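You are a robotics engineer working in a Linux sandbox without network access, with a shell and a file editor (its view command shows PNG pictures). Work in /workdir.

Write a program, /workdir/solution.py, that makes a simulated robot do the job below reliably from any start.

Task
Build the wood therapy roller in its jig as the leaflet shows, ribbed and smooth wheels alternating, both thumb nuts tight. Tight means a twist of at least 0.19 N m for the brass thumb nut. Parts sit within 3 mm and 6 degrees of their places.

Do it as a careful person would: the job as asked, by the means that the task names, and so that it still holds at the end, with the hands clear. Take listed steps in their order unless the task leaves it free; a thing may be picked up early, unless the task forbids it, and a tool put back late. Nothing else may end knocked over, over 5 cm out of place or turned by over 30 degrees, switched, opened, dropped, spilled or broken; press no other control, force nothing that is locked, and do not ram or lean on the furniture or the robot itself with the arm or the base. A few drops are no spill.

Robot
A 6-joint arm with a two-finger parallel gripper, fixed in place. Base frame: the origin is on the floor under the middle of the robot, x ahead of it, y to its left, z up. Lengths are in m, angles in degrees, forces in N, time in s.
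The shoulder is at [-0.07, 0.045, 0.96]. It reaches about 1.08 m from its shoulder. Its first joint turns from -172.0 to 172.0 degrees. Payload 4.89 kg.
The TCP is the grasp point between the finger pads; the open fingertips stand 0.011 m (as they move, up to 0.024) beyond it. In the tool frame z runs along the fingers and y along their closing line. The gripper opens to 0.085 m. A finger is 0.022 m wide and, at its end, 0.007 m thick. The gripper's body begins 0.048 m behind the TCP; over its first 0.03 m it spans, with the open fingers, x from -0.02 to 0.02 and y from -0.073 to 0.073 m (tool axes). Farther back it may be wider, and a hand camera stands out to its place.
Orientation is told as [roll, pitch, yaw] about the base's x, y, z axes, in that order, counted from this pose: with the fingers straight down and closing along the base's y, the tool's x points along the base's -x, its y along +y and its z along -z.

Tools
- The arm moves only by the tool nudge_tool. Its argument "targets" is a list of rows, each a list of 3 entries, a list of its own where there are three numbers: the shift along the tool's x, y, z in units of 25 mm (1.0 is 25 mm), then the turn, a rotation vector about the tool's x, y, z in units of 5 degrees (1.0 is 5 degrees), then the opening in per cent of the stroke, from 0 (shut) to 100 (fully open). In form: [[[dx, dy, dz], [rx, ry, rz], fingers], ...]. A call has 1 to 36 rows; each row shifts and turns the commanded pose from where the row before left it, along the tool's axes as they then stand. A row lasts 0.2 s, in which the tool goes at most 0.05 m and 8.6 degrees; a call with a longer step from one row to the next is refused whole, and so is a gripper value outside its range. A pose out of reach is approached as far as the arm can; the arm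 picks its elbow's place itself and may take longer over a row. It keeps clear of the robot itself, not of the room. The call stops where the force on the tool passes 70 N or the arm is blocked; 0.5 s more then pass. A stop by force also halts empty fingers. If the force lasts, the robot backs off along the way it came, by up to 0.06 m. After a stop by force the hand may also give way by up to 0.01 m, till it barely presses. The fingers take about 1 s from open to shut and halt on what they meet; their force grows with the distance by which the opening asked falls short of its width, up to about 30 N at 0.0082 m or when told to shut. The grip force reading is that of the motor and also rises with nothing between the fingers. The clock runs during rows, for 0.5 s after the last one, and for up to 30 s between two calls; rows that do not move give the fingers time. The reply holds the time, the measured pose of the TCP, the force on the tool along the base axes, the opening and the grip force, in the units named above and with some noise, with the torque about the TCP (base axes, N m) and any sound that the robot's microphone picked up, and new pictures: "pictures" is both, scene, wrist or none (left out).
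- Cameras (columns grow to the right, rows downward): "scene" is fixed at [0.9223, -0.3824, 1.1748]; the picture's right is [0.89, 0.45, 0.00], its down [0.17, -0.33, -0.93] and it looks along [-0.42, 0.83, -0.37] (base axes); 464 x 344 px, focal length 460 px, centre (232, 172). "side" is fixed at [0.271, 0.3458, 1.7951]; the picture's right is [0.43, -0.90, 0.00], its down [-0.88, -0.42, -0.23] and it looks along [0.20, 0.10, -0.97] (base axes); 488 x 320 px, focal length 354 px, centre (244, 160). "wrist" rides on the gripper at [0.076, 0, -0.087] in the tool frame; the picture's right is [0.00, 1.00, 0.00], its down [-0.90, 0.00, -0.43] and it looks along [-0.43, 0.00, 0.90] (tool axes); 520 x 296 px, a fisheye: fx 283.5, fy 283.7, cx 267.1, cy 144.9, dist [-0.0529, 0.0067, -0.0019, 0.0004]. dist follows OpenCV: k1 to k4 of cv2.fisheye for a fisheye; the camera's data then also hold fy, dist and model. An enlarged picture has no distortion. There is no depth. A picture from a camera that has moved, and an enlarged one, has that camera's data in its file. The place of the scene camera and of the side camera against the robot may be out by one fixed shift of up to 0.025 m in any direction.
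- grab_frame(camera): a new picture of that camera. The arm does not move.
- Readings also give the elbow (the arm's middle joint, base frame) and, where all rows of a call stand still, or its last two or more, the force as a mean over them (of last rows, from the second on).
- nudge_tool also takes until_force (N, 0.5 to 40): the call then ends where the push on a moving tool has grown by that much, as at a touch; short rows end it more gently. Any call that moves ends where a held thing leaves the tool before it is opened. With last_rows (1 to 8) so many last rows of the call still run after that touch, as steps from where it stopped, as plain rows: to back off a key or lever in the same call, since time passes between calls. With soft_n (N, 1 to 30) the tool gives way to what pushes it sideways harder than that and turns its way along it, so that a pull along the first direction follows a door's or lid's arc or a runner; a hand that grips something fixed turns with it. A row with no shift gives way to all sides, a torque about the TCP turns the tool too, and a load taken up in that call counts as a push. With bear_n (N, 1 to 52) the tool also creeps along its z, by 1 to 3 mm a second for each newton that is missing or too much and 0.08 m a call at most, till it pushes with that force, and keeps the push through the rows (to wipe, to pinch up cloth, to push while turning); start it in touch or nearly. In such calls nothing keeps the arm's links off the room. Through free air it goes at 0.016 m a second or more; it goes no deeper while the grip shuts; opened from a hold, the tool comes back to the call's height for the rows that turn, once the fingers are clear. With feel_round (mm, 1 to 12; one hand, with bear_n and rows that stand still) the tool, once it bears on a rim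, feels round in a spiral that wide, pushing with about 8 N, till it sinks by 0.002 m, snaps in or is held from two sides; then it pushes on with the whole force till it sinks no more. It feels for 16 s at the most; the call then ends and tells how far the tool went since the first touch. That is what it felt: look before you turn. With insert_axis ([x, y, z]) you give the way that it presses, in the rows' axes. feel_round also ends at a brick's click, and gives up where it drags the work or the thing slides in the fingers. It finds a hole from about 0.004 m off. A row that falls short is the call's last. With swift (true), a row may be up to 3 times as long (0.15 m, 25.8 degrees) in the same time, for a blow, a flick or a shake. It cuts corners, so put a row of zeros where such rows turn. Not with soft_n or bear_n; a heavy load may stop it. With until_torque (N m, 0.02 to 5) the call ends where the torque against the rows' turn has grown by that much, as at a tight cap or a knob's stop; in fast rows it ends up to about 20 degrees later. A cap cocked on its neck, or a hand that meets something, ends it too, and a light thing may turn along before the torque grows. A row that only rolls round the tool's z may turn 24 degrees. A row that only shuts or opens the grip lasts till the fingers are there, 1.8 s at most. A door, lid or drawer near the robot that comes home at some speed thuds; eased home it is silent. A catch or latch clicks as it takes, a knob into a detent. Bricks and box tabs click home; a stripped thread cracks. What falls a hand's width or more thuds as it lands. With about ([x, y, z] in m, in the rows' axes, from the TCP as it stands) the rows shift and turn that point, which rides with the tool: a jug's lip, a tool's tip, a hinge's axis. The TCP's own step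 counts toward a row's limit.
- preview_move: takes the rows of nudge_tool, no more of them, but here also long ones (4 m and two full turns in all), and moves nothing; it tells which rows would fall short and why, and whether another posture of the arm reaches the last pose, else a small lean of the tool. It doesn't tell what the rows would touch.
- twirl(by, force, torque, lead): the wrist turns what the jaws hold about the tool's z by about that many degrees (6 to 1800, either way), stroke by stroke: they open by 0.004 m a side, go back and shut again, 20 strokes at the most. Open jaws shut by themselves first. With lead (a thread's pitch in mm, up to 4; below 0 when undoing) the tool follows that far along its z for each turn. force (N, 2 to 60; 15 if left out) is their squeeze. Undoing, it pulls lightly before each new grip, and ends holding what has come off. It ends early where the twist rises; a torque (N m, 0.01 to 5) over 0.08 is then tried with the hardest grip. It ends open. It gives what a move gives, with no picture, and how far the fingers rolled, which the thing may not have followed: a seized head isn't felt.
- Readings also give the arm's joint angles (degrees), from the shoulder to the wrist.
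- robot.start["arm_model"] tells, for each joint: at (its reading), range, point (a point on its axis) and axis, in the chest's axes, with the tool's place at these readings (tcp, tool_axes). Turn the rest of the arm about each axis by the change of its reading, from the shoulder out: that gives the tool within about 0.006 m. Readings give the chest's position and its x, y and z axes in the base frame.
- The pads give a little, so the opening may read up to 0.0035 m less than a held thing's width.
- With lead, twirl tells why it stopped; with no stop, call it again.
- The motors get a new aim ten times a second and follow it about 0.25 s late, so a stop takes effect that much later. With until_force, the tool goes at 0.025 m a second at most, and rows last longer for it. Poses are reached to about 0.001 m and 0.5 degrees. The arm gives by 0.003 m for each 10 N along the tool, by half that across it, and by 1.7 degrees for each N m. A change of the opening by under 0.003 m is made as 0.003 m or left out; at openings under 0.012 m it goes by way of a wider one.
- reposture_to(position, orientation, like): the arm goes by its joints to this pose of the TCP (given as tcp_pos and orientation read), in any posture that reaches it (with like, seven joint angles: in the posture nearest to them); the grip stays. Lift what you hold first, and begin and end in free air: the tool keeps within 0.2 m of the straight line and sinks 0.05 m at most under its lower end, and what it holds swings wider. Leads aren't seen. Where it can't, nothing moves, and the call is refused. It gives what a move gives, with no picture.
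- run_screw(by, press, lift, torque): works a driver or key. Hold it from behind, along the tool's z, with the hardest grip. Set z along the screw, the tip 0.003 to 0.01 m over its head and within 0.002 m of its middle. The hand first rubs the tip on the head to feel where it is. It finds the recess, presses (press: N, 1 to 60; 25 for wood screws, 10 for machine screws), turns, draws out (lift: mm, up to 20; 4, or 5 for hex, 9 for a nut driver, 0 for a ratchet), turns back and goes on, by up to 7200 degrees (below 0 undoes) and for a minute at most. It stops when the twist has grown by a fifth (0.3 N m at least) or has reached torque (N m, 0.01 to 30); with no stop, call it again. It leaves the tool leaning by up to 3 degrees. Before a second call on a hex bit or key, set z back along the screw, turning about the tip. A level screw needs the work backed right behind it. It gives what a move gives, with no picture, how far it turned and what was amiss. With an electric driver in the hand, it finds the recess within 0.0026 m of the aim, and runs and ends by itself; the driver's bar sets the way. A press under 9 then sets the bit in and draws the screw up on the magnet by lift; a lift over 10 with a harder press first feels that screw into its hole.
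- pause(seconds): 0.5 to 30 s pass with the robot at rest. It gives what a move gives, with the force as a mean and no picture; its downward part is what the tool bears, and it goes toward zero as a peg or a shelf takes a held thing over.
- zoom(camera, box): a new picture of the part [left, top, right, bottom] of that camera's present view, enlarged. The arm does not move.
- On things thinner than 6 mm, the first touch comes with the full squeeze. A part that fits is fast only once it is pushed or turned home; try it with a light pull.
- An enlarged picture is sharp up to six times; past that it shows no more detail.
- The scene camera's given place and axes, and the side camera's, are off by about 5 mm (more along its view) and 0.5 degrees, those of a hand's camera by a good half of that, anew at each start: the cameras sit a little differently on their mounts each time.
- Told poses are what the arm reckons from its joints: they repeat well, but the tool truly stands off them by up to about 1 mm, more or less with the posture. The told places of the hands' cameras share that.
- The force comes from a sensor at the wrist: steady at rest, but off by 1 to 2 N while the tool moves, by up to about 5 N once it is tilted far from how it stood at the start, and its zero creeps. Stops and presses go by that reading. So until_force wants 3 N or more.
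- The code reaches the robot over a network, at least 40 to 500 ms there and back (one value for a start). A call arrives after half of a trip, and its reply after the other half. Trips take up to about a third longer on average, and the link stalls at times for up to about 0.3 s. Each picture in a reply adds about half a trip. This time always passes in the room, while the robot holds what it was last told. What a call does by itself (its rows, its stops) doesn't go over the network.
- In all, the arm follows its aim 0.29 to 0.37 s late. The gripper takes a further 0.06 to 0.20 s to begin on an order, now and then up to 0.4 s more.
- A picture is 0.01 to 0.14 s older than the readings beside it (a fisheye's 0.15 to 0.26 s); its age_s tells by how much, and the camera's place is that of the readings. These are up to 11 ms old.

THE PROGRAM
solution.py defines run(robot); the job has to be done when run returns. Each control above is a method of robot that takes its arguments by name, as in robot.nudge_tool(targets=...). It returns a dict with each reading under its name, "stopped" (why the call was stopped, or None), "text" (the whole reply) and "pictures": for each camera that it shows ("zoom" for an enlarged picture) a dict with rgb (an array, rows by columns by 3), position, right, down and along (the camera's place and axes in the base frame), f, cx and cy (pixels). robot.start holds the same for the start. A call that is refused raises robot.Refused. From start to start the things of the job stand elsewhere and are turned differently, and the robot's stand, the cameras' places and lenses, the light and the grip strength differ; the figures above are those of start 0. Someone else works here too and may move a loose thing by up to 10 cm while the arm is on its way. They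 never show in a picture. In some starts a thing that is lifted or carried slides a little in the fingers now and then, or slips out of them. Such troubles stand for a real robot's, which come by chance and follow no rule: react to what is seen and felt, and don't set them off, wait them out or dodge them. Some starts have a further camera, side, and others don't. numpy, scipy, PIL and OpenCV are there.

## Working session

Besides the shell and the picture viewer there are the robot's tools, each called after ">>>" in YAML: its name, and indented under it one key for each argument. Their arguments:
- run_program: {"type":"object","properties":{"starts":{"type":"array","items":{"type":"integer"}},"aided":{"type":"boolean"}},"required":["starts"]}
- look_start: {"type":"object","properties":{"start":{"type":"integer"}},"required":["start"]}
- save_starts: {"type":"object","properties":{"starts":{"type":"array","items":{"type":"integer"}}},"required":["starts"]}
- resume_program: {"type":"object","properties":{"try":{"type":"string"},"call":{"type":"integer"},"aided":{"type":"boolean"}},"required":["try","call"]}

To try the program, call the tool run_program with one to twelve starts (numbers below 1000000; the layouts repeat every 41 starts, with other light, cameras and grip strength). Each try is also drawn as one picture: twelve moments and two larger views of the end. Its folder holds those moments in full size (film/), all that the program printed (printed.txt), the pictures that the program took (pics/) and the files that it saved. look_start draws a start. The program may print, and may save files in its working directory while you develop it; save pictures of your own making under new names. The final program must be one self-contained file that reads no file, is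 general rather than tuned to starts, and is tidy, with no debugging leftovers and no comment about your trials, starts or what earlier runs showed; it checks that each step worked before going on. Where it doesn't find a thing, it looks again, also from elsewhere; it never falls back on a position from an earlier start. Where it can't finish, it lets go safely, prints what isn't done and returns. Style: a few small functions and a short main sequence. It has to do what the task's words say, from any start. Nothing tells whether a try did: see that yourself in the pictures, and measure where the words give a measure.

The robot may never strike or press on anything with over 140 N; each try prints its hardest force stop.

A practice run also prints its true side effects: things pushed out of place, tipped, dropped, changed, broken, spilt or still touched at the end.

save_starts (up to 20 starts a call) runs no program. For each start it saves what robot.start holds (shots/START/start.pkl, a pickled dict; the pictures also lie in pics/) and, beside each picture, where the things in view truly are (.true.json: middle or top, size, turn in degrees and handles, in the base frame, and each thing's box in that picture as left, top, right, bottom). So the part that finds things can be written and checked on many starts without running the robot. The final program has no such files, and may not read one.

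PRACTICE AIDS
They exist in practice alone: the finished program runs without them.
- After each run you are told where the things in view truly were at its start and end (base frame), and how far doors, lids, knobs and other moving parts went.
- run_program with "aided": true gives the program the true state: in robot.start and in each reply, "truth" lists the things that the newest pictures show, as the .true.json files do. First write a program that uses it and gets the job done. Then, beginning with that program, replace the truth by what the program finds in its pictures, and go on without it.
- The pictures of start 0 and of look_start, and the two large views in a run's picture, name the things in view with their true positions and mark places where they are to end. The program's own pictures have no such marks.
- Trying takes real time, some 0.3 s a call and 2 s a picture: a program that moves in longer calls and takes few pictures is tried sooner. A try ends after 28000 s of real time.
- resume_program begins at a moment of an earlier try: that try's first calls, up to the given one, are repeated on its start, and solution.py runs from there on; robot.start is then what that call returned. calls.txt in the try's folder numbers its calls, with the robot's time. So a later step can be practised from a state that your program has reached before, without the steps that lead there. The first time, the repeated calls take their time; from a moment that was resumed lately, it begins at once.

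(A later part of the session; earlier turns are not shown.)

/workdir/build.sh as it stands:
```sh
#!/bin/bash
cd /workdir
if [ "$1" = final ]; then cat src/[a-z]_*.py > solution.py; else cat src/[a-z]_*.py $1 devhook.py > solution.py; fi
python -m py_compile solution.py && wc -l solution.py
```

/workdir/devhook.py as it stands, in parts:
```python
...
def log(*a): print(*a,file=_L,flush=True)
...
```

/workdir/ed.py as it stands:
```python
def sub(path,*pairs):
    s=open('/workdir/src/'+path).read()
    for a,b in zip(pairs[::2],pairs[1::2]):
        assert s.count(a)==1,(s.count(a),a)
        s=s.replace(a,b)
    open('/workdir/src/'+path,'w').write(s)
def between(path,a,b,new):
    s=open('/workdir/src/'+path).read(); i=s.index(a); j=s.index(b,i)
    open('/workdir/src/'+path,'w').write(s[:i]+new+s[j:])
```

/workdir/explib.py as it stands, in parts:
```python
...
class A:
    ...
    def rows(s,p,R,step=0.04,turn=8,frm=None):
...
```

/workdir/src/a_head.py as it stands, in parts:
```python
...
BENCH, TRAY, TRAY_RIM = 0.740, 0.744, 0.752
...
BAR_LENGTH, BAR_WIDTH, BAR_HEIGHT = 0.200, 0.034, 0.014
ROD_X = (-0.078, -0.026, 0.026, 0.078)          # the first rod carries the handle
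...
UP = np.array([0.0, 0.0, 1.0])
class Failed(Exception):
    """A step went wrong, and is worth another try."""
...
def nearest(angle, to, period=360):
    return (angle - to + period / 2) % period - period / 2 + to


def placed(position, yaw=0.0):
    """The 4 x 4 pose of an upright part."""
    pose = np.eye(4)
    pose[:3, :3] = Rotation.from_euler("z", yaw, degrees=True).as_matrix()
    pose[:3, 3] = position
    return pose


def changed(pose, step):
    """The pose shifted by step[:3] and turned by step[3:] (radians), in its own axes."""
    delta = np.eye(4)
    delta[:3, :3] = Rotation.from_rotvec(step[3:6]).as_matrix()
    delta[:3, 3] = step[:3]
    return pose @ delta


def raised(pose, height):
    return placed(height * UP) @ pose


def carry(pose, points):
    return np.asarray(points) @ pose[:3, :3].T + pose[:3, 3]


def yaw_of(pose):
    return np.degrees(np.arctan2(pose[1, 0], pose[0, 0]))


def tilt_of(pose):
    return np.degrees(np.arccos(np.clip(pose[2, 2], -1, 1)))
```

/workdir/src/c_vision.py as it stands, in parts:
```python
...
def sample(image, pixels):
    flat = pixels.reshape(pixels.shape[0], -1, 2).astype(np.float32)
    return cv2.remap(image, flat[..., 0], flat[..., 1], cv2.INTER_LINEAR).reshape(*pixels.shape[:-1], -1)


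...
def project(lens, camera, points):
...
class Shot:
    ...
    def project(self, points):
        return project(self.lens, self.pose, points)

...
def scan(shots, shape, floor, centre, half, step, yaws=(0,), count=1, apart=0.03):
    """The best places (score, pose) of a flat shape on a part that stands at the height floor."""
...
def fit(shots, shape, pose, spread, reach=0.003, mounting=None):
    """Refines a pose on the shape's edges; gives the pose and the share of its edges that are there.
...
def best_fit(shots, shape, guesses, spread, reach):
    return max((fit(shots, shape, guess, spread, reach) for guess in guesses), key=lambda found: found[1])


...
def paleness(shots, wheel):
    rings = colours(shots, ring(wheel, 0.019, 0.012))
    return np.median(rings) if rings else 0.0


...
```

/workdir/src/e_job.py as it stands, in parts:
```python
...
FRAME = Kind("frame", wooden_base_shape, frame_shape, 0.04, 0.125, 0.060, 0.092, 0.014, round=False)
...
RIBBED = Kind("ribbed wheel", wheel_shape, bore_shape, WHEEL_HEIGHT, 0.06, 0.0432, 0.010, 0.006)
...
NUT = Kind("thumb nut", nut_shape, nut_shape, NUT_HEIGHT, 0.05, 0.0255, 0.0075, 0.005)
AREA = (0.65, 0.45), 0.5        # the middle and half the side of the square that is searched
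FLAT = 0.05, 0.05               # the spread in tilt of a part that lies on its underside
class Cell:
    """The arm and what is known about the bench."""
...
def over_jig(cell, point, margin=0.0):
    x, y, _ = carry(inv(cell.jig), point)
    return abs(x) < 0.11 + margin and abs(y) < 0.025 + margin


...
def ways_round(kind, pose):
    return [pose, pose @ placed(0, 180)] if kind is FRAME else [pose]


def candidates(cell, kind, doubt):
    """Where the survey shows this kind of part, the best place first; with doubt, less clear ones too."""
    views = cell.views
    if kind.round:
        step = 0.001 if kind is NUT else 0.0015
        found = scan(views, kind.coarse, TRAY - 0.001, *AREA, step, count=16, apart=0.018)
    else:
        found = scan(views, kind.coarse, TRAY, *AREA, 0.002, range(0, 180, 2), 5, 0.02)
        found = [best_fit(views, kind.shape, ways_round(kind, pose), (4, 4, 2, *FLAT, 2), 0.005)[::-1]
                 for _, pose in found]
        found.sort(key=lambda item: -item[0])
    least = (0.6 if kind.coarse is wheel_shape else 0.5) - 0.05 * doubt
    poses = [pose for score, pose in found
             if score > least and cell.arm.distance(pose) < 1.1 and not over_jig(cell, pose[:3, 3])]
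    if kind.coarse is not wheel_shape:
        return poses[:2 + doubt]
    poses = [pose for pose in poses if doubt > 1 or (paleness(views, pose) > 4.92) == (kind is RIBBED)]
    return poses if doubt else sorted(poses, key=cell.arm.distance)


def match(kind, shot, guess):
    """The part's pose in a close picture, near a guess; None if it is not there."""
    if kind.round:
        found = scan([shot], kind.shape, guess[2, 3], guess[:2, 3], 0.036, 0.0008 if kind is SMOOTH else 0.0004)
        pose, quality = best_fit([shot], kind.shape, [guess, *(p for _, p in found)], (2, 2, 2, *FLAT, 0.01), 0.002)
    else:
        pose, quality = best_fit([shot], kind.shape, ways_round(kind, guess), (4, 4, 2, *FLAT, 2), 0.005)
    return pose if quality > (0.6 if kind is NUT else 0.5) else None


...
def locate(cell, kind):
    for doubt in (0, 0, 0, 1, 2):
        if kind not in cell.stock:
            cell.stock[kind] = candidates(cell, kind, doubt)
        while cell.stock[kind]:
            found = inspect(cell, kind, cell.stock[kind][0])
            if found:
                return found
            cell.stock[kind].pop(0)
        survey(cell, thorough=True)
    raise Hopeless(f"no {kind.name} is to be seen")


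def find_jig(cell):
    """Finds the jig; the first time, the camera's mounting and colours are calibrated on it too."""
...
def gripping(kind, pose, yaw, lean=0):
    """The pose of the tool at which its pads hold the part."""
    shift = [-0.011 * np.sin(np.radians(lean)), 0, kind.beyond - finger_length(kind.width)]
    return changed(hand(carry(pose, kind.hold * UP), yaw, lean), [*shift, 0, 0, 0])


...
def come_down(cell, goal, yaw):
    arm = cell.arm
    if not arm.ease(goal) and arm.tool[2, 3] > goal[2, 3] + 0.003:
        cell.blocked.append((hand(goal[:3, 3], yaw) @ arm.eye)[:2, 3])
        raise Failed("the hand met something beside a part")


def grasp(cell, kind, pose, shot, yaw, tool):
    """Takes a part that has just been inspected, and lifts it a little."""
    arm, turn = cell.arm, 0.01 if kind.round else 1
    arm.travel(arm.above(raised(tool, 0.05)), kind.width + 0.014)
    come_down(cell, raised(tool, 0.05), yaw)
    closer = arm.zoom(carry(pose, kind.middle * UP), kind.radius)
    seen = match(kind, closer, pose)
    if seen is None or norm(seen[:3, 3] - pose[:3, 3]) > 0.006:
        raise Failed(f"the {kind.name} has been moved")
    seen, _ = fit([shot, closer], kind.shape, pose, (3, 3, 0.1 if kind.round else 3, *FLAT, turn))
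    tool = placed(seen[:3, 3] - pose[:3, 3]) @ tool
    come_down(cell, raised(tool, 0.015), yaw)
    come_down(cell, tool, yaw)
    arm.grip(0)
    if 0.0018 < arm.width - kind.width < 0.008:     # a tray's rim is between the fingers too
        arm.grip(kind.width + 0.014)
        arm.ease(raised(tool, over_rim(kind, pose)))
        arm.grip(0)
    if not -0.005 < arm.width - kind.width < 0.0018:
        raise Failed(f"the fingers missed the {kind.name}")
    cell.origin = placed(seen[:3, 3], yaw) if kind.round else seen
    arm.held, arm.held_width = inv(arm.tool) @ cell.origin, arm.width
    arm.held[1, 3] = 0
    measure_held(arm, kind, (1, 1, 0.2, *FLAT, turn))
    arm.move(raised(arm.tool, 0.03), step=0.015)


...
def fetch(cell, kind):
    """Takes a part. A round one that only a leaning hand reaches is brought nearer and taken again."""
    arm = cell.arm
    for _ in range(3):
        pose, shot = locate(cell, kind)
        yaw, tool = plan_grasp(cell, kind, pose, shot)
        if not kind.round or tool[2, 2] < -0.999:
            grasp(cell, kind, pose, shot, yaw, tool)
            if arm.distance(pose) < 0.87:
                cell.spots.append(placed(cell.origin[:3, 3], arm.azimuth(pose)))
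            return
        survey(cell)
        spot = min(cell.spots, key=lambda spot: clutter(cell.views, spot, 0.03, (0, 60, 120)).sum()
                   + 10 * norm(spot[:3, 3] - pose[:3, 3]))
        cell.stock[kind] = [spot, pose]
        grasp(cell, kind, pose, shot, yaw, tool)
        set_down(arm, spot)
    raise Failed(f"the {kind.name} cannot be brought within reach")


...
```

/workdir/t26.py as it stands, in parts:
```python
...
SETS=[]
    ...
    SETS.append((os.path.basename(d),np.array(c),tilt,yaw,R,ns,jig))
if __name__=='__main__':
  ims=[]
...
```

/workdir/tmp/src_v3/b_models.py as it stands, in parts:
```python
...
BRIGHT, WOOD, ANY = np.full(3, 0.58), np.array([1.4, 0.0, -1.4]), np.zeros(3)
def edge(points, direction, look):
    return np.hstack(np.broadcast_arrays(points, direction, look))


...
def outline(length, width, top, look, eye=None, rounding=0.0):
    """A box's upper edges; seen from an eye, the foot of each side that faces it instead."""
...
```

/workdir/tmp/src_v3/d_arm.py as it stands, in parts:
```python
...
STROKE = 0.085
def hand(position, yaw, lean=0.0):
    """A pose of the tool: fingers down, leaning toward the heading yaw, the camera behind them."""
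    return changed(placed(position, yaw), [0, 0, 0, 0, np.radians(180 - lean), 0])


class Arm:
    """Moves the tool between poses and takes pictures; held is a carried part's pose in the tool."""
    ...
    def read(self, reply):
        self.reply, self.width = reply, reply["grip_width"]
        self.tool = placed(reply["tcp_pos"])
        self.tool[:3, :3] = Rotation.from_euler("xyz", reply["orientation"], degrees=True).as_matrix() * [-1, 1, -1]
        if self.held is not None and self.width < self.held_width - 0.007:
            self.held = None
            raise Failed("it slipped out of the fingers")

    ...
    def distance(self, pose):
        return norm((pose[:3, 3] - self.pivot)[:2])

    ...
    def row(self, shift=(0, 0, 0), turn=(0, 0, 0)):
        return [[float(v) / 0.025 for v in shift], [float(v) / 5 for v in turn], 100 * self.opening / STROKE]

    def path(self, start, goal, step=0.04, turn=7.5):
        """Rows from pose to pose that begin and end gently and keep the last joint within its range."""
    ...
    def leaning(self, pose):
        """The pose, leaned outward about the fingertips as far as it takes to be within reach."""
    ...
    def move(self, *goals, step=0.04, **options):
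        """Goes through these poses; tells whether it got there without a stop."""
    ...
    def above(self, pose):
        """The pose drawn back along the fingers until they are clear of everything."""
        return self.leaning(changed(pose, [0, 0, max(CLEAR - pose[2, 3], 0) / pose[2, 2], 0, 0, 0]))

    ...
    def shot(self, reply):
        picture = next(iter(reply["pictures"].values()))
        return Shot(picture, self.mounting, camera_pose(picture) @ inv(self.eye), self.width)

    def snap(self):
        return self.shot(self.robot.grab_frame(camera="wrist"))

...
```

View /workdir/tmp/a.png

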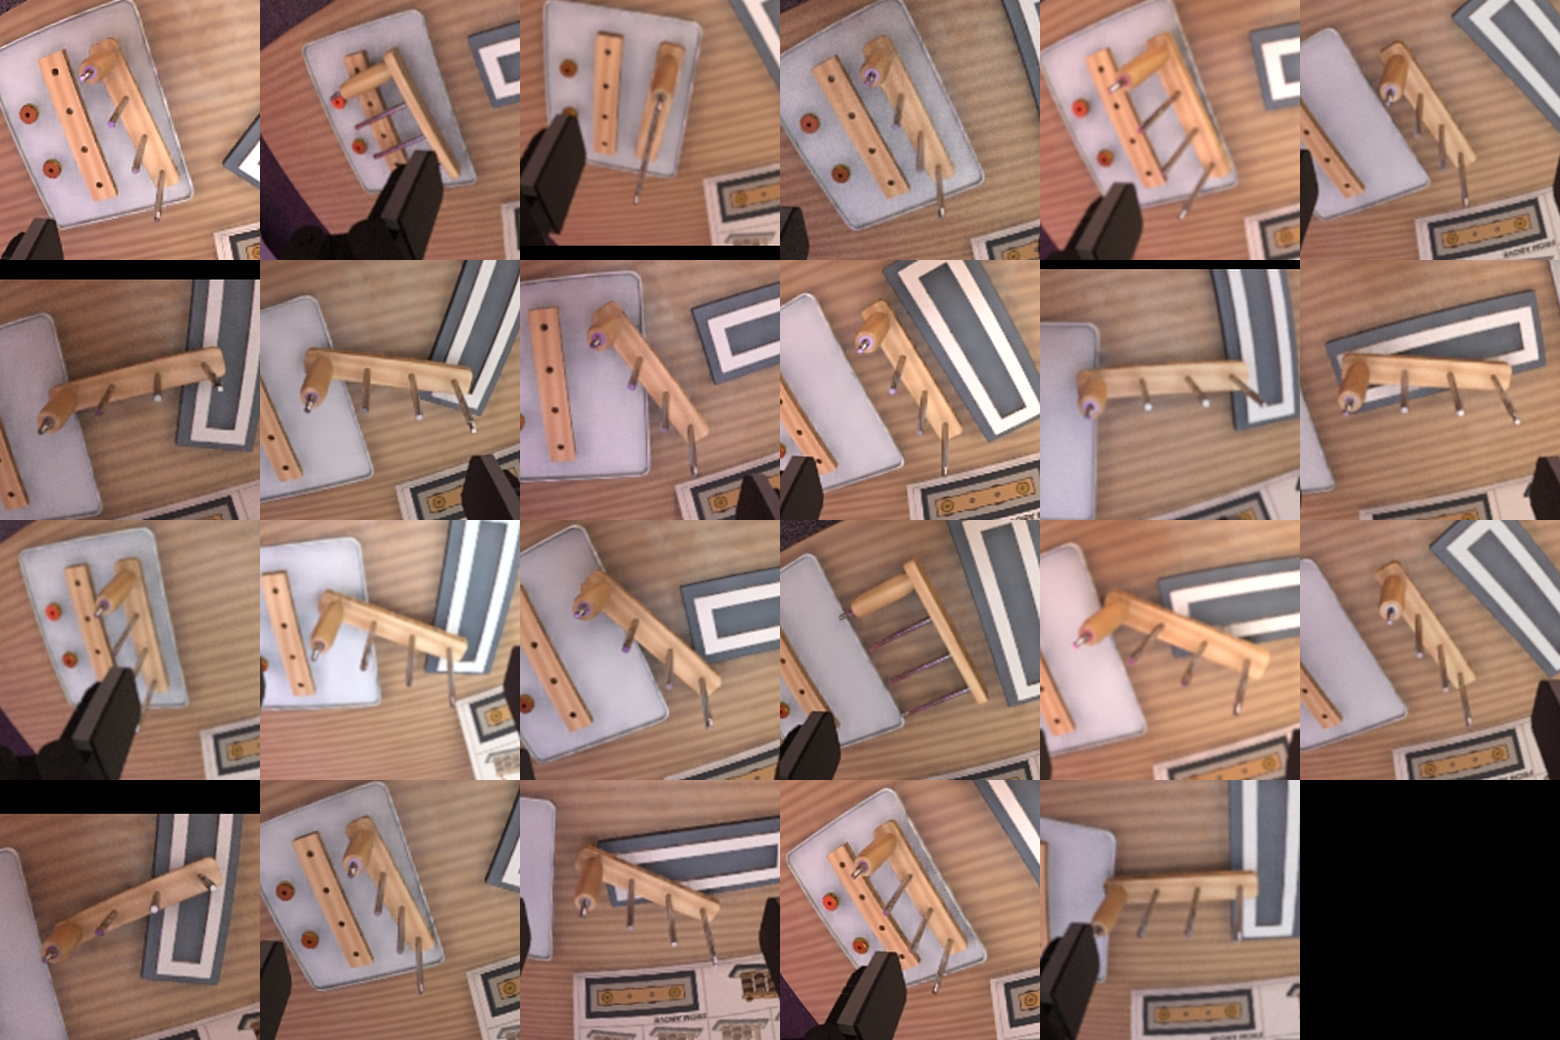

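```bash
cd /workdir && nproc && cat > t27.py <<'E'
from t26 import *
import sys
from multiprocessing import Pool
cv2.setNumThreads(1)
def job(i):
    name,c,tilt,yaw,R,ns,jig=SETS[i]
    views=[R.shot(n) for n in ns]; out=f'{name} tilt {tilt} z {c[2]}'
    for shape in (wooden_base_shape,base_shape):
      for floor in (0.742,0.756):
        t=time.time()
        found=scan(views,shape,floor,*AREA,0.003,range(0,180,3),30,0.015)
        ok=[k for k,(s,p) in enumerate(found) if norm(p[:2,3]-c[:2])<0.025 and abs(nearest(yaw_of(p)-yaw,0,180))<8]
        out+=' | '+(f'{ok[0]} s{found[ok[0]][0]:.2f} d{norm(found[ok[0]][1][:2,3]-c[:2])*1e3:.0f}' if ok else '-')
    return out+' %.1f'%(time.time()-t)
with Pool(4) as p: print('\n'.join(p.map(job,range(len(SETS)))))
E
OMP_NUM_THREADS=1 python t27.py
```

```text
2
019_start0 tilt 0 z 0.805 | 1 s0.75 d4 | 2 s0.56 d8 | 10 s0.52 d2 | - 2.4
019_start1 tilt 79 z 0.772 | - | - | - | - 2.0
019_start10 tilt 0 z 0.805 | 0 s0.81 d8 | 1 s0.61 d13 | 11 s0.49 d7 | 18 s0.41 d21 2.2
019_start11 tilt 0 z 0.805 | 0 s0.78 d4 | 3 s0.51 d10 | 16 s0.50 d1 | - 2.3
019_start2 tilt 14 z 0.807 | 0 s0.80 d16 | 3 s0.48 d23 | 22 s0.42 d14 | - 2.4
019_start3 tilt 0 z 0.801 | - | - | 5 s0.55 d3 | 24 s0.37 d21 2.3
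019_start4 tilt 4 z 0.818 | 2 s0.54 d6 | 2 s0.58 d13 | 6 s0.50 d6 | 2 s0.56 d8 2.1
019_start5 tilt 6 z 0.818 | 1 s0.57 d7 | 2 s0.55 d10 | 20 s0.46 d6 | 3 s0.55 d7 2.4
019_start6 tilt 8 z 0.814 | 1 s0.54 d11 | 29 s0.36 d13 | 19 s0.45 d4 | 7 s0.47 d11 2.1
019_start7 tilt 0 z 0.801 | 8 s0.48 d15 | - | 5 s0.58 d2 | - 2.2
019_start8 tilt 4 z 0.817 | 1 s0.57 d2 | 3 s0.52 d11 | 5 s0.58 d5 | 1 s0.63 d3 2.1
020_start1 tilt 0 z 0.824 | 1 s0.61 d7 | 1 s0.66 d3 | - | 3 s0.58 d3 2.2
020_start12 tilt 0 z 0.805 | 0 s0.76 d4 | 0 s0.63 d15 | 12 s0.46 d5 | 29 s0.37 d17 2.2
020_start13 tilt 7 z 0.816 | 6 s0.51 d10 | 3 s0.44 d16 | 11 s0.44 d8 | 5 s0.44 d8 2.1
020_start14 tilt 3 z 0.814 | 9 s0.50 d4 | 13 s0.40 d13 | 11 s0.50 d4 | 3 s0.59 d6 2.2
020_start17 tilt 91 z 0.756 | - | - | - | - 2.2
020_start2 tilt 16 z 0.824 | 6 s0.48 d9 | 3 s0.49 d17 | - | 27 s0.39 d17 2.2
020_start3 tilt 0 z 0.801 | - | - | 6 s0.52 d2 | - 1.5
020_start4 tilt 11 z 0.817 | 1 s0.55 d5 | 1 s0.61 d10 | 14 s0.45 d13 | 4 s0.50 d16 2.1
020_start5 tilt 0 z 0.805 | 0 s0.75 d7 | 3 s0.53 d12 | 10 s0.51 d4 | - 1.2
020_start6 tilt 0 z 0.824 | 1 s0.57 d1 | 2 s0.58 d5 | - | 2 s0.54 d4 2.2
020_start7 tilt 0 z 0.805 | 1 s0.74 d5 | 1 s0.59 d12 | 11 s0.49 d1 | - 1.1
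020_start8 tilt 3 z 0.818 | 1 s0.55 d3 | 3 s0.54 d9 | 6 s0.55 d4 | 1 s0.61 d6 2.1
```

```bash
cd /workdir && cat > t28.py <<'E'
from t26 import *
import sys
from multiprocessing import Pool
cv2.setNumThreads(1)
def grain(shot,blur):
    gx,gy=(cv2.Sobel(shot.colour,-1,*axis)/4 for axis in ((1,0),(0,1)))
    power=(gx**2+gy**2).sum(2)+EPS**2
    field=np.dstack([(gx**2-gy**2).sum(2),2*(gx*gy).sum(2)])*(shot.free/power)[...,None]
    return cv2.GaussianBlur(field,(0,0),blur)
def wire():
    rods=[edge([x,0,0]+np.linspace(0.02,0.105,12)[:,None]*UP,UP,ANY) for x in ROD_X]
    return np.vstack([outline(BAR_LENGTH,BAR_WIDTH,0.01,ANY)[::2],*rods])
def hunt(shots,fields,rows,pose,spread):
    rng=np.random.default_rng(0)
    mean,spread=np.zeros(6),np.array(spread)*np.repeat([1e-3,np.pi/180],3)
    steps=rng.normal(mean,spread,(N,6))
    for level in range(IT):
        turns=Rotation.from_rotvec(steps[:,3:]).as_matrix()
        ends=np.stack([rows[:,:3],rows[:,:3]+0.002*rows[:,3:6]])
        points=carry(pose,ends[:,None]@turns.transpose(0,2,1)+steps[:,None,:3])
        score=0
        for shot,field in zip(shots,fields):
            a,b=shot.project(points)
            angle=2*np.arctan2(*(b-a).transpose(2,0,1)[::-1])
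            f=sample(field,a)
            score=score-(f[...,0]*np.cos(angle)+f[...,1]*np.sin(angle)).mean(1)
        best=steps[np.argsort(-score)[:N//10]]
        steps=np.vstack([best,np.repeat(best,9,0)+rng.normal(0,spread*0.5*0.7**level,(N-N//10,6))])
    return score.max()/len(shots),changed(pose,best[0])
EPS,N,IT,BL=0.15,400,7,2.0
for a in sys.argv[1:]: exec(a)
def job(i):
    name,c,tilt,yaw,R,ns,jig=SETS[i]
    views=[R.shot(n) for n in ns]; t=time.time()
    seeds=[p for shape in (wooden_base_shape,base_shape) for s,p in scan(views,shape,0.75,*AREA,0.003,range(0,180,3),10,0.015)]
    fields=[grain(v,BL) for v in views]
    res=sorted([hunt(views,fields,wire(),p,(8,8,8,8,4,3)) for p in seeds],key=lambda r:-r[0])
    t1=time.time()-t
    out=[(s,*best_fit(views,frame_shape,ways_round(FRAME,p),(3,3,3,3,3,2),0.004)) for s,p in res[:5]]
    txt=f'{name} tilt {tilt} z {c[2]} t{t1:.0f} '
    for s,p,q in out:
        d=norm(carry(p,0.061*UP)-c)*1e3
        txt+=f' | s{s:.2f} q{q:.2f} d{d:.0f}'+(f' t{tilt_of(p):.0f} y{nearest(yaw_of(p)-yaw,0):.0f}' if d<20 else '')
    return txt
if __name__=='__main__':
  with Pool(2) as p: print('\n'.join(p.map(job,range(len(SETS)))))
E
OMP_NUM_THREADS=1 python t28.py
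```

```text
019_start0 tilt 0 z 0.805 t4  | s0.41 q0.34 d192 | s0.38 q0.35 d180 | s0.30 q0.39 d215 | s0.30 q0.43 d218 | s0.29 q0.71 d6 t2 y0
019_start1 tilt 79 z 0.772 t4  | s0.42 q0.30 d308 | s0.38 q0.31 d276 | s0.36 q0.27 d279 | s0.34 q0.49 d257 | s0.30 q0.28 d295
019_start10 tilt 0 z 0.805 t4  | s0.41 q0.30 d273 | s0.41 q0.24 d266 | s0.37 q0.31 d276 | s0.34 q0.24 d207 | s0.21 q0.30 d397
019_start11 tilt 0 z 0.805 t5  | s0.36 q0.32 d251 | s0.32 q0.31 d252 | s0.30 q0.73 d5 t2 y1 | s0.29 q0.32 d216 | s0.20 q0.30 d169
019_start2 tilt 14 z 0.807 t4  | s0.39 q0.30 d196 | s0.37 q0.30 d267 | s0.35 q0.28 d220 | s0.31 q0.25 d244 | s0.31 q0.24 d208
019_start3 tilt 0 z 0.801 t4  | s0.39 q0.28 d213 | s0.35 q0.31 d224 | s0.30 q0.24 d153 | s0.29 q0.35 d196 | s0.22 q0.34 d192
019_start4 tilt 4 z 0.818 t4  | s0.38 q0.42 d160 | s0.36 q0.51 d1 t5 y-0 | s0.36 q0.62 d1 t4 y-0 | s0.36 q0.60 d1 t4 y-0 | s0.34 q0.30 d175
019_start5 tilt 6 z 0.818 t4  | s0.36 q0.66 d1 t5 y-1 | s0.36 q0.69 d0 t6 y-0 | s0.33 q0.56 d3 t5 y-1 | s0.31 q0.34 d141 | s0.27 q0.29 d198
019_start6 tilt 8 z 0.814 t4  | s0.38 q0.64 d4 t7 y-0 | s0.37 q0.34 d200 | s0.37 q0.31 d231 | s0.33 q0.31 d204 | s0.32 q0.40 d168
019_start7 tilt 0 z 0.801 t4  | s0.37 q0.38 d130 | s0.36 q0.35 d151 | s0.36 q0.36 d150 | s0.35 q0.29 d61 | s0.33 q0.37 d137
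019_start8 tilt 4 z 0.817 t4  | s0.36 q0.48 d3 t5 y-0 | s0.35 q0.47 d4 t5 y-0 | s0.31 q0.30 d163 | s0.27 q0.29 d192 | s0.26 q0.27 d150
020_start1 tilt 0 z 0.824 t4  | s0.41 q0.30 d71 | s0.36 q0.34 d66 | s0.33 q0.53 d186 | s0.32 q0.25 d52 | s0.31 q0.59 d3 t2 y-0
020_start12 tilt 0 z 0.805 t4  | s0.39 q0.30 d309 | s0.35 q0.43 d195 | s0.34 q0.29 d306 | s0.33 q0.28 d269 | s0.29 q0.30 d245
020_start13 tilt 7 z 0.816 t4  | s0.32 q0.30 d176 | s0.29 q0.70 d2 t7 y-1 | s0.28 q0.25 d164 | s0.28 q0.71 d2 t7 y-0 | s0.28 q0.29 d130
020_start14 tilt 3 z 0.814 t4  | s0.37 q0.33 d195 | s0.37 q0.64 d2 t2 y0 | s0.37 q0.64 d2 t2 y0 | s0.37 q0.63 d2 t2 y0 | s0.36 q0.31 d197
020_start17 tilt 91 z 0.756 t4  | s0.39 q0.46 d178 | s0.37 q0.31 d212 | s0.35 q0.32 d211 | s0.33 q0.27 d184 | s0.27 q0.37 d249
020_start2 tilt 16 z 0.824 t4  | s0.38 q0.35 d167 | s0.37 q0.30 d158 | s0.34 q0.32 d146 | s0.31 q0.31 d186 | s0.30 q0.56 d2 t15 y-0
020_start3 tilt 0 z 0.801 t4  | s0.38 q0.27 d185 | s0.35 q0.29 d193 | s0.33 q0.27 d140 | s0.29 q0.24 d163 | s0.22 q0.43 d221
020_start4 tilt 11 z 0.817 t4  | s0.38 q0.32 d182 | s0.35 q0.59 d1 t10 y0 | s0.35 q0.58 d1 t10 y0 | s0.32 q0.42 d184 | s0.29 q0.31 d131
020_start5 tilt 0 z 0.805 t4  | s0.32 q0.32 d205 | s0.32 q0.31 d199 | s0.30 q0.69 d3 t1 y0 | s0.27 q0.36 d228 | s0.24 q0.30 d260
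020_start6 tilt 0 z 0.824 t4  | s0.37 q0.28 d114 | s0.33 q0.57 d2 t1 y0 | s0.33 q0.55 d3 t2 y0 | s0.30 q0.35 d141 | s0.24 q0.38 d223
020_start7 tilt 0 z 0.805 t4  | s0.39 q0.37 d188 | s0.37 q0.37 d250 | s0.35 q0.36 d250 | s0.28 q0.38 d160 | s0.28 q0.36 d216
020_start8 tilt 3 z 0.818 t4  | s0.37 q0.50 d2 t4 y0 | s0.37 q0.49 d2 t4 y0 | s0.36 q0.49 d2 t4 y0 | s0.30 q0.31 d162 | s0.29 q0.26 d167
```

```bash
cd /workdir && cat > t29.py <<'E'
from t26 import *
import sys
from multiprocessing import Pool
cv2.setNumThreads(1)
ROLLS,REACH,CNT,SP,FL=(-12,0,12),0.008,10,(8,8,10,6,6,3),(0.75,)
for a in sys.argv[1:]: exec(a)
def job(i):
    name,c,tilt,yaw,R,ns,jig=SETS[i]
    views=[R.shot(n) for n in ns]; t=time.time()
    seeds=[p for shape in (wooden_base_shape,base_shape) for fl in FL for s,p in scan(views,shape,fl,*AREA,0.003,range(0,180,3),CNT,0.015)]
    out=[]
    for p in seeds:
        if len(sys.argv)>1 and FAST and norm(p[:2,3]-c[:2])>0.03: continue
        p,q=best_fit(views,frame_shape,[changed(w,[0,0,0,np.radians(r),0,0]) for w in ways_round(FRAME,p) for r in ROLLS],SP,REACH)
        out.append(fit(views,frame_shape,p,SP,0.004))
    out.sort(key=lambda o:-o[1])
    txt=f'{name} tilt {tilt} z {c[2]} t{time.time()-t:.0f} '
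    for p,q in out[:4]:
        d=norm(carry(p,0.061*UP)-c)*1e3
        txt+=f' | q{q:.2f} d{d:.0f}'+(f' t{tilt_of(p):.0f} y{nearest(yaw_of(p)-yaw,0):.0f}' if d<20 else '')
    return txt
if __name__=='__main__':
  with Pool(2) as p: print('\n'.join(p.map(job,range(len(SETS)))))
E
OMP_NUM_THREADS=1 python t29.py FAST=0
```

```text
019_start0 tilt 0 z 0.805 t16  | q0.76 d3 t0 y-0 | q0.44 d336 | q0.43 d250 | q0.42 d63
019_start1 tilt 79 z 0.772 t16  | q0.47 d60 | q0.46 d38 | q0.45 d265 | q0.44 d39
019_start10 tilt 0 z 0.805 t15  | q0.71 d4 t1 y0 | q0.53 d291 | q0.48 d187 | q0.46 d68
019_start11 tilt 0 z 0.805 t16  | q0.74 d3 t1 y0 | q0.43 d265 | q0.40 d65 | q0.40 d297
019_start2 tilt 14 z 0.807 t15  | q0.61 d4 t11 y-0 | q0.44 d66 | q0.44 d349 | q0.37 d94
019_start3 tilt 0 z 0.801 t15  | q0.52 d168 | q0.51 d159 | q0.49 d188 | q0.43 d313
019_start4 tilt 4 z 0.818 t16  | q0.61 d1 t4 y-0 | q0.50 d10 t3 y-0 | q0.48 d186 | q0.48 d186
019_start5 tilt 6 z 0.818 t16  | q0.71 d1 t6 y-1 | q0.48 d4 t4 y-1 | q0.46 d163 | q0.46 d296
019_start6 tilt 8 z 0.814 t16  | q0.67 d2 t8 y0 | q0.46 d288 | q0.42 d102 | q0.42 d102
019_start7 tilt 0 z 0.801 t16  | q0.54 d183 | q0.53 d183 | q0.51 d187 | q0.46 d70
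019_start8 tilt 4 z 0.817 t16  | q0.56 d1 t4 y-0 | q0.49 d3 t4 y-0 | q0.42 d205 | q0.42 d186
020_start1 tilt 0 z 0.824 t16  | q0.65 d1 t0 y-0 | q0.59 d2 t1 y-0 | q0.49 d267 | q0.47 d212
020_start12 tilt 0 z 0.805 t15  | q0.70 d3 t2 y0 | q0.53 d62 | q0.40 d416 | q0.38 d209
020_start13 tilt 7 z 0.816 t16  | q0.71 d2 t7 y-0 | q0.50 d244 | q0.48 d297 | q0.44 d125
020_start14 tilt 3 z 0.814 t15  | q0.69 d1 t3 y0 | q0.68 d1 t3 y0 | q0.45 d124 | q0.45 d122
020_start17 tilt 91 z 0.756 t16  | q0.51 d179 | q0.46 d185 | q0.43 d234 | q0.40 d282
020_start2 tilt 16 z 0.824 t15  | q0.50 d180 | q0.49 d316 | q0.48 d271 | q0.47 d175
020_start3 tilt 0 z 0.801 t15  | q0.54 d198 | q0.54 d198 | q0.49 d192 | q0.42 d298
020_start4 tilt 11 z 0.817 t15  | q0.49 d224 | q0.49 d224 | q0.43 d6 t7 y-0 | q0.43 d281
020_start5 tilt 0 z 0.805 t15  | q0.71 d3 t1 y0 | q0.46 d311 | q0.45 d75 | q0.45 d75
020_start6 tilt 0 z 0.824 t16  | q0.65 d1 t0 y0 | q0.64 d1 t0 y0 | q0.56 d256 | q0.50 d241
020_start7 tilt 0 z 0.805 t15  | q0.76 d4 t0 y-0 | q0.48 d91 | q0.46 d85 | q0.45 d170
020_start8 tilt 3 z 0.818 t16  | q0.59 d1 t3 y0 | q0.48 d3 t4 y0 | q0.43 d215 | q0.42 d221
```

```bash
cd /workdir && OMP_NUM_THREADS=1 python t29.py FAST=1 'FL=(0.741,0.756)' 'ROLLS=(-16,-8,0,8,16)' CNT=8; OMP_NUM_THREADS=1 python t29.py FAST=1 'FL=(0.741,0.756)' 'ROLLS=(-16,-8,0,8,16)' CNT=8 REACH=0.012 'SP=(10,10,10,5,8,3)'
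```

```text
019_start0 tilt 0 z 0.805 t6  | q0.77 d3 t0 y-0 | q0.76 d3 t0 y-0
019_start1 tilt 79 z 0.772 t6  | q0.46 d38 | q0.46 d38
019_start10 tilt 0 z 0.805 t6  | q0.71 d4 t1 y0 | q0.70 d5 t1 y0
019_start11 tilt 0 z 0.805 t6  | q0.74 d3 t1 y0 | q0.74 d3 t1 y0
019_start2 tilt 14 z 0.807 t6  | q0.66 d1 t15 y-1 | q0.63 d6 t11 y-0
019_start3 tilt 0 z 0.801 t5  | q0.62 d2 t1 y0
019_start4 tilt 4 z 0.818 t9  | q0.60 d1 t4 y-0 | q0.50 d7 t3 y-0 | q0.49 d15 t4 y-0 | q0.43 d8 t5 y-1
019_start5 tilt 6 z 0.818 t8  | q0.71 d0 t6 y-0 | q0.70 d0 t6 y-0 | q0.42 d17 t3 y1
019_start6 tilt 8 z 0.814 t6  | q0.66 d2 t8 y0 | q0.66 d2 t8 y0
019_start7 tilt 0 z 0.801 t6  | q0.62 d3 t0 y0 | q0.44 d5 t9 y0
019_start8 tilt 4 z 0.817 t9  | q0.57 d1 t4 y-0 | q0.56 d1 t4 y-0 | q0.43 d19 t4 y1 | q0.40 d3 t3 y1
020_start1 tilt 0 z 0.824 t9  | q0.66 d1 t0 y-0 | q0.65 d1 t0 y-0 | q0.49 d14 t1 y-0 | q0.28 d30
020_start12 tilt 0 z 0.805 t6  | q0.78 d3 t1 y0 | q0.77 d3 t1 y0
020_start13 tilt 7 z 0.816 t7  | q0.72 d2 t7 y-0 | q0.44 d14 t4 y1 | q0.38 d9 t5 y3
020_start14 tilt 3 z 0.814 t7  | q0.68 d1 t3 y0 | q0.68 d1 t3 y0
020_start17 tilt 91 z 0.756 t4 
020_start2 tilt 16 z 0.824 t6  | q0.30 d25 | q0.25 d30
020_start3 tilt 0 z 0.801 t6  | q0.69 d2 t1 y1
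020_start4 tilt 11 z 0.817 t8  | q0.43 d8 t9 y-1 | q0.36 d19 t5 y-3 | q0.33 d18 t10 y179
020_start5 tilt 0 z 0.805 t6  | q0.71 d3 t1 y0 | q0.51 d6 t7 y-0
020_start6 tilt 0 z 0.824 t8  | q0.65 d1 t0 y0 | q0.64 d1 t0 y0 | q0.49 d16 t1 y0
020_start7 tilt 0 z 0.805 t6  | q0.76 d4 t0 y-0 | q0.76 d4 t0 y-0
020_start8 tilt 3 z 0.818 t9  | q0.59 d1 t3 y0 | q0.58 d1 t3 y0 | q0.52 d2 t4 y0 | q0.46 d17 t4 y0
019_start0 tilt 0 z 0.805 t6  | q0.77 d3 t0 y-0 | q0.53 d7 t2 y-0
019_start1 tilt 79 z 0.772 t6  | q0.47 d38 | q0.47 d38
019_start10 tilt 0 z 0.805 t6  | q0.71 d5 t0 y0 | q0.58 d2 t5 y-0
019_start11 tilt 0 z 0.805 t6  | q0.73 d3 t1 y0 | q0.56 d8 t2 y0
019_start2 tilt 14 z 0.807 t6  | q0.67 d1 t15 y-0 | q0.66 d1 t15 y-1
019_start3 tilt 0 z 0.801 t5  | q0.61 d2 t1 y0
019_start4 tilt 4 z 0.818 t9  | q0.61 d1 t4 y-0 | q0.60 d1 t4 y-0 | q0.51 d7 t3 y-0 | q0.50 d11 t3 y-0
019_start5 tilt 6 z 0.818 t8  | q0.71 d0 t6 y-0 | q0.71 d0 t6 y-0 | q0.71 d0 t6 y-0
019_start6 tilt 8 z 0.814 t6  | q0.66 d2 t8 y0 | q0.66 d2 t8 y0
019_start7 tilt 0 z 0.801 t6  | q0.62 d3 t0 y0 | q0.41 d4 t11 y0
019_start8 tilt 4 z 0.817 t9  | q0.57 d1 t4 y-0 | q0.57 d1 t4 y-0 | q0.56 d1 t4 y-0 | q0.56 d1 t4 y-0
020_start1 tilt 0 z 0.824 t9  | q0.66 d1 t0 y-0 | q0.66 d1 t0 y-0 | q0.66 d1 t0 y-0 | q0.28 d29
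020_start12 tilt 0 z 0.805 t7  | q0.78 d3 t1 y0 | q0.77 d3 t1 y0
020_start13 tilt 7 z 0.816 t7  | q0.71 d2 t7 y-0 | q0.71 d2 t7 y-0 | q0.71 d2 t7 y-0
020_start14 tilt 3 z 0.814 t7  | q0.68 d1 t3 y0 | q0.68 d1 t3 y0
020_start17 tilt 91 z 0.756 t4 
020_start2 tilt 16 z 0.824 t6  | q0.34 d23 | q0.30 d5 t11 y-3
020_start3 tilt 0 z 0.801 t5  | q0.69 d2 t1 y1
020_start4 tilt 11 z 0.817 t8  | q0.60 d1 t10 y0 | q0.44 d7 t9 y-1 | q0.44 d7 t9 y-1
020_start5 tilt 0 z 0.805 t7  | q0.71 d3 t1 y0 | q0.71 d3 t1 y0
020_start6 tilt 0 z 0.824 t8  | q0.64 d1 t0 y0 | q0.64 d1 t0 y0 | q0.55 d3 t1 y0
020_start7 tilt 0 z 0.805 t6  | q0.77 d4 t0 y-0 | q0.76 d4 t0 y-0
020_start8 tilt 3 z 0.818 t9  | q0.58 d1 t3 y0 | q0.58 d1 t3 y0 | q0.58 d1 t3 y0 | q0.58 d1 t3 y0
```

```bash
cd /workdir && python - <<'E'
from ed import *
between('e_job.py','def candidates(','def match(','''def tilts(pose):
    """The spread in tilt of a part: next to none where it lies flat, more where it leans on something."""
    return FLAT if tilt_of(pose) < 0.5 else (2, 2)


def long_parts(views, kind, doubt):
    """Scored poses of the frame or the bar: flat on its tray or, with doubt, anywhere and leaning."""
    scans, rolls, spread, reach = [(kind.coarse, TRAY)], [0], (4, 4, 2, *FLAT, 2), 0.005
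    if doubt:
        scans = product((kind.coarse, base_shape), (BENCH, TRAY_RIM + 0.004 * doubt))
        rolls, spread, reach = np.radians([0, 8, -8, 16, -16]), (10, 10, 10, 5, 8, 3), 0.012
    found = []
    for shape, floor in scans:
        for _, seed in scan(views, shape, floor, *AREA, 0.002, range(0, 180, 2), 8, 0.015):
            guesses = [changed(way, [0, 0, 0, roll, 0, 0]) for way in ways_round(kind, seed) for roll in rolls]
            pose, _ = best_fit(views, kind.shape, guesses, spread, reach)
            found.append(fit(views, kind.shape, pose, spread, 0.004)[::-1])
    return sorted(found, key=lambda item: -item[0])


def candidates(cell, kind, doubt):
    """Where the survey shows this kind of part, the best place first; with doubt, less clear ones too."""
    views = cell.views
    if kind.round:
        step = 0.001 if kind is NUT else 0.0015
        found = scan(views, kind.coarse, TRAY - 0.001, *AREA, step, count=16, apart=0.018)
    else:
        found = long_parts(views, kind, doubt)
    least = (0.6 if kind.coarse is wheel_shape else 0.5) - 0.05 * doubt
    poses = [pose for score, pose in found if score > least and cell.arm.distance(pose) < 1.1
             and (kind is FRAME or not over_jig(cell, pose[:3, 3]))]
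    if kind.coarse is not wheel_shape:
        return poses[:2 + 2 * doubt]
    poses = [pose for pose in poses if doubt > 1 or (paleness(views, pose) > 4.92) == (kind is RIBBED)]
    return poses if doubt else sorted(poses, key=cell.arm.distance)


''')
sub('e_job.py',
"ways_round(kind, guess), (4, 4, 2, *FLAT, 2), 0.005)\n    return pose if","ways_round(kind, guess), (4, 4, 2, *tilts(guess), 2), 0.005)\n    return pose if",
"for doubt in (0, 0, 0, 1, 2):","for doubt in (0, 0, 1, 1, 2):",
'''    return changed(hand(carry(pose, kind.hold * UP), yaw, lean), [*shift, 0, 0, 0])''',
'''    return pose @ changed(hand(kind.hold * UP, yaw - yaw_of(pose), lean), [*shift, 0, 0, 0])''',
'''    arm.travel(arm.above(raised(tool, 0.05)), kind.width + 0.014)
    come_down(cell, raised(tool, 0.05), yaw)
''','''    axis = pose[:3, 2]
    arm.travel(arm.above(placed(0.05 * axis) @ tool), kind.width + 0.014)
    come_down(cell, placed(0.05 * axis) @ tool, yaw)
''',
"(3, 3, 0.1 if kind.round else 3, *FLAT, turn))\n","(3, 3, 0.1 if kind.round else 3, *tilts(pose), turn))\n",
'''    tool = placed(seen[:3, 3] - pose[:3, 3]) @ tool
    come_down(cell, raised(tool, 0.015), yaw)
''','''    tool = seen @ inv(pose) @ tool
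    come_down(cell, placed(0.015 * axis) @ tool, yaw)
''',
"            if arm.distance(pose) < 0.87:\n","            if arm.distance(pose) < 0.87 and abs(pose[2, 3] - TRAY) < 0.002:\n")
E
cat > x7.py <<'E'

_travel=Arm.travel; _done=set(); _step=[None]; _at=attempt
def attempt(cell,step,*a):
    _step[0]=(step.__name__,a); _step.append(cell); return _at(cell,step,*a)
_rng=np.random.default_rng(SEED)
def travel(arm,goal,opening=None):
    cell=_step[-1]
    if arm.held is not None and _step[0] not in _done and _step[0][0] in DROPS and over_jig(cell,goal[:3,3],0.02):
        _done.add(_step[0]); rng=np.random.default_rng(int(abs(cell.jig[0,3])*1e7)%100000+len(_done)+SEED)
        arm.move(arm.above(arm.tool))
        rows=arm.path(arm.tool,arm.above(goal))+[arm.row()]
        k=int(rng.uniform(0.15,0.8)*len(rows))
        for r in rows[k:]: r[2]=100
        arm.robot.nudge_tool(targets=rows[:k+3][:36]); arm.held=None; arm.opening=STROKE; arm.read(arm.robot.pause(seconds=3))
        arm.move(raised(arm.tool,0.06)); arm.snap(); 
        t=arm.robot.grab_frame(camera='scene')['truth']
        log('TEST DROP',_step[0],k,len(rows),arm.tool[:2,3]*1e3,[(x['name'],np.round(np.array(x['centre'])*1e3).astype(int).tolist(),round(x['tilt'])) for x in t if 1<x['tilt']<179 or 'frame' in x['name']])
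        raise Failed('test drop')
    _travel(arm,goal,opening)
Arm.travel=travel
E
cat > x8.py <<'E'
def run(robot):
    cell=Cell(robot); find_jig(cell)
    try: attempt(cell,seat_frame)
    except Hopeless as e: print('hopeless',e)
E
(sed "s/SEED/0/g; s/DROPS/('seat_frame',)/" x7.py; cat x8.py) > tmp/x7a.py; ./build.sh tmp/x7a.py
```

```text
1112 solution.py
```

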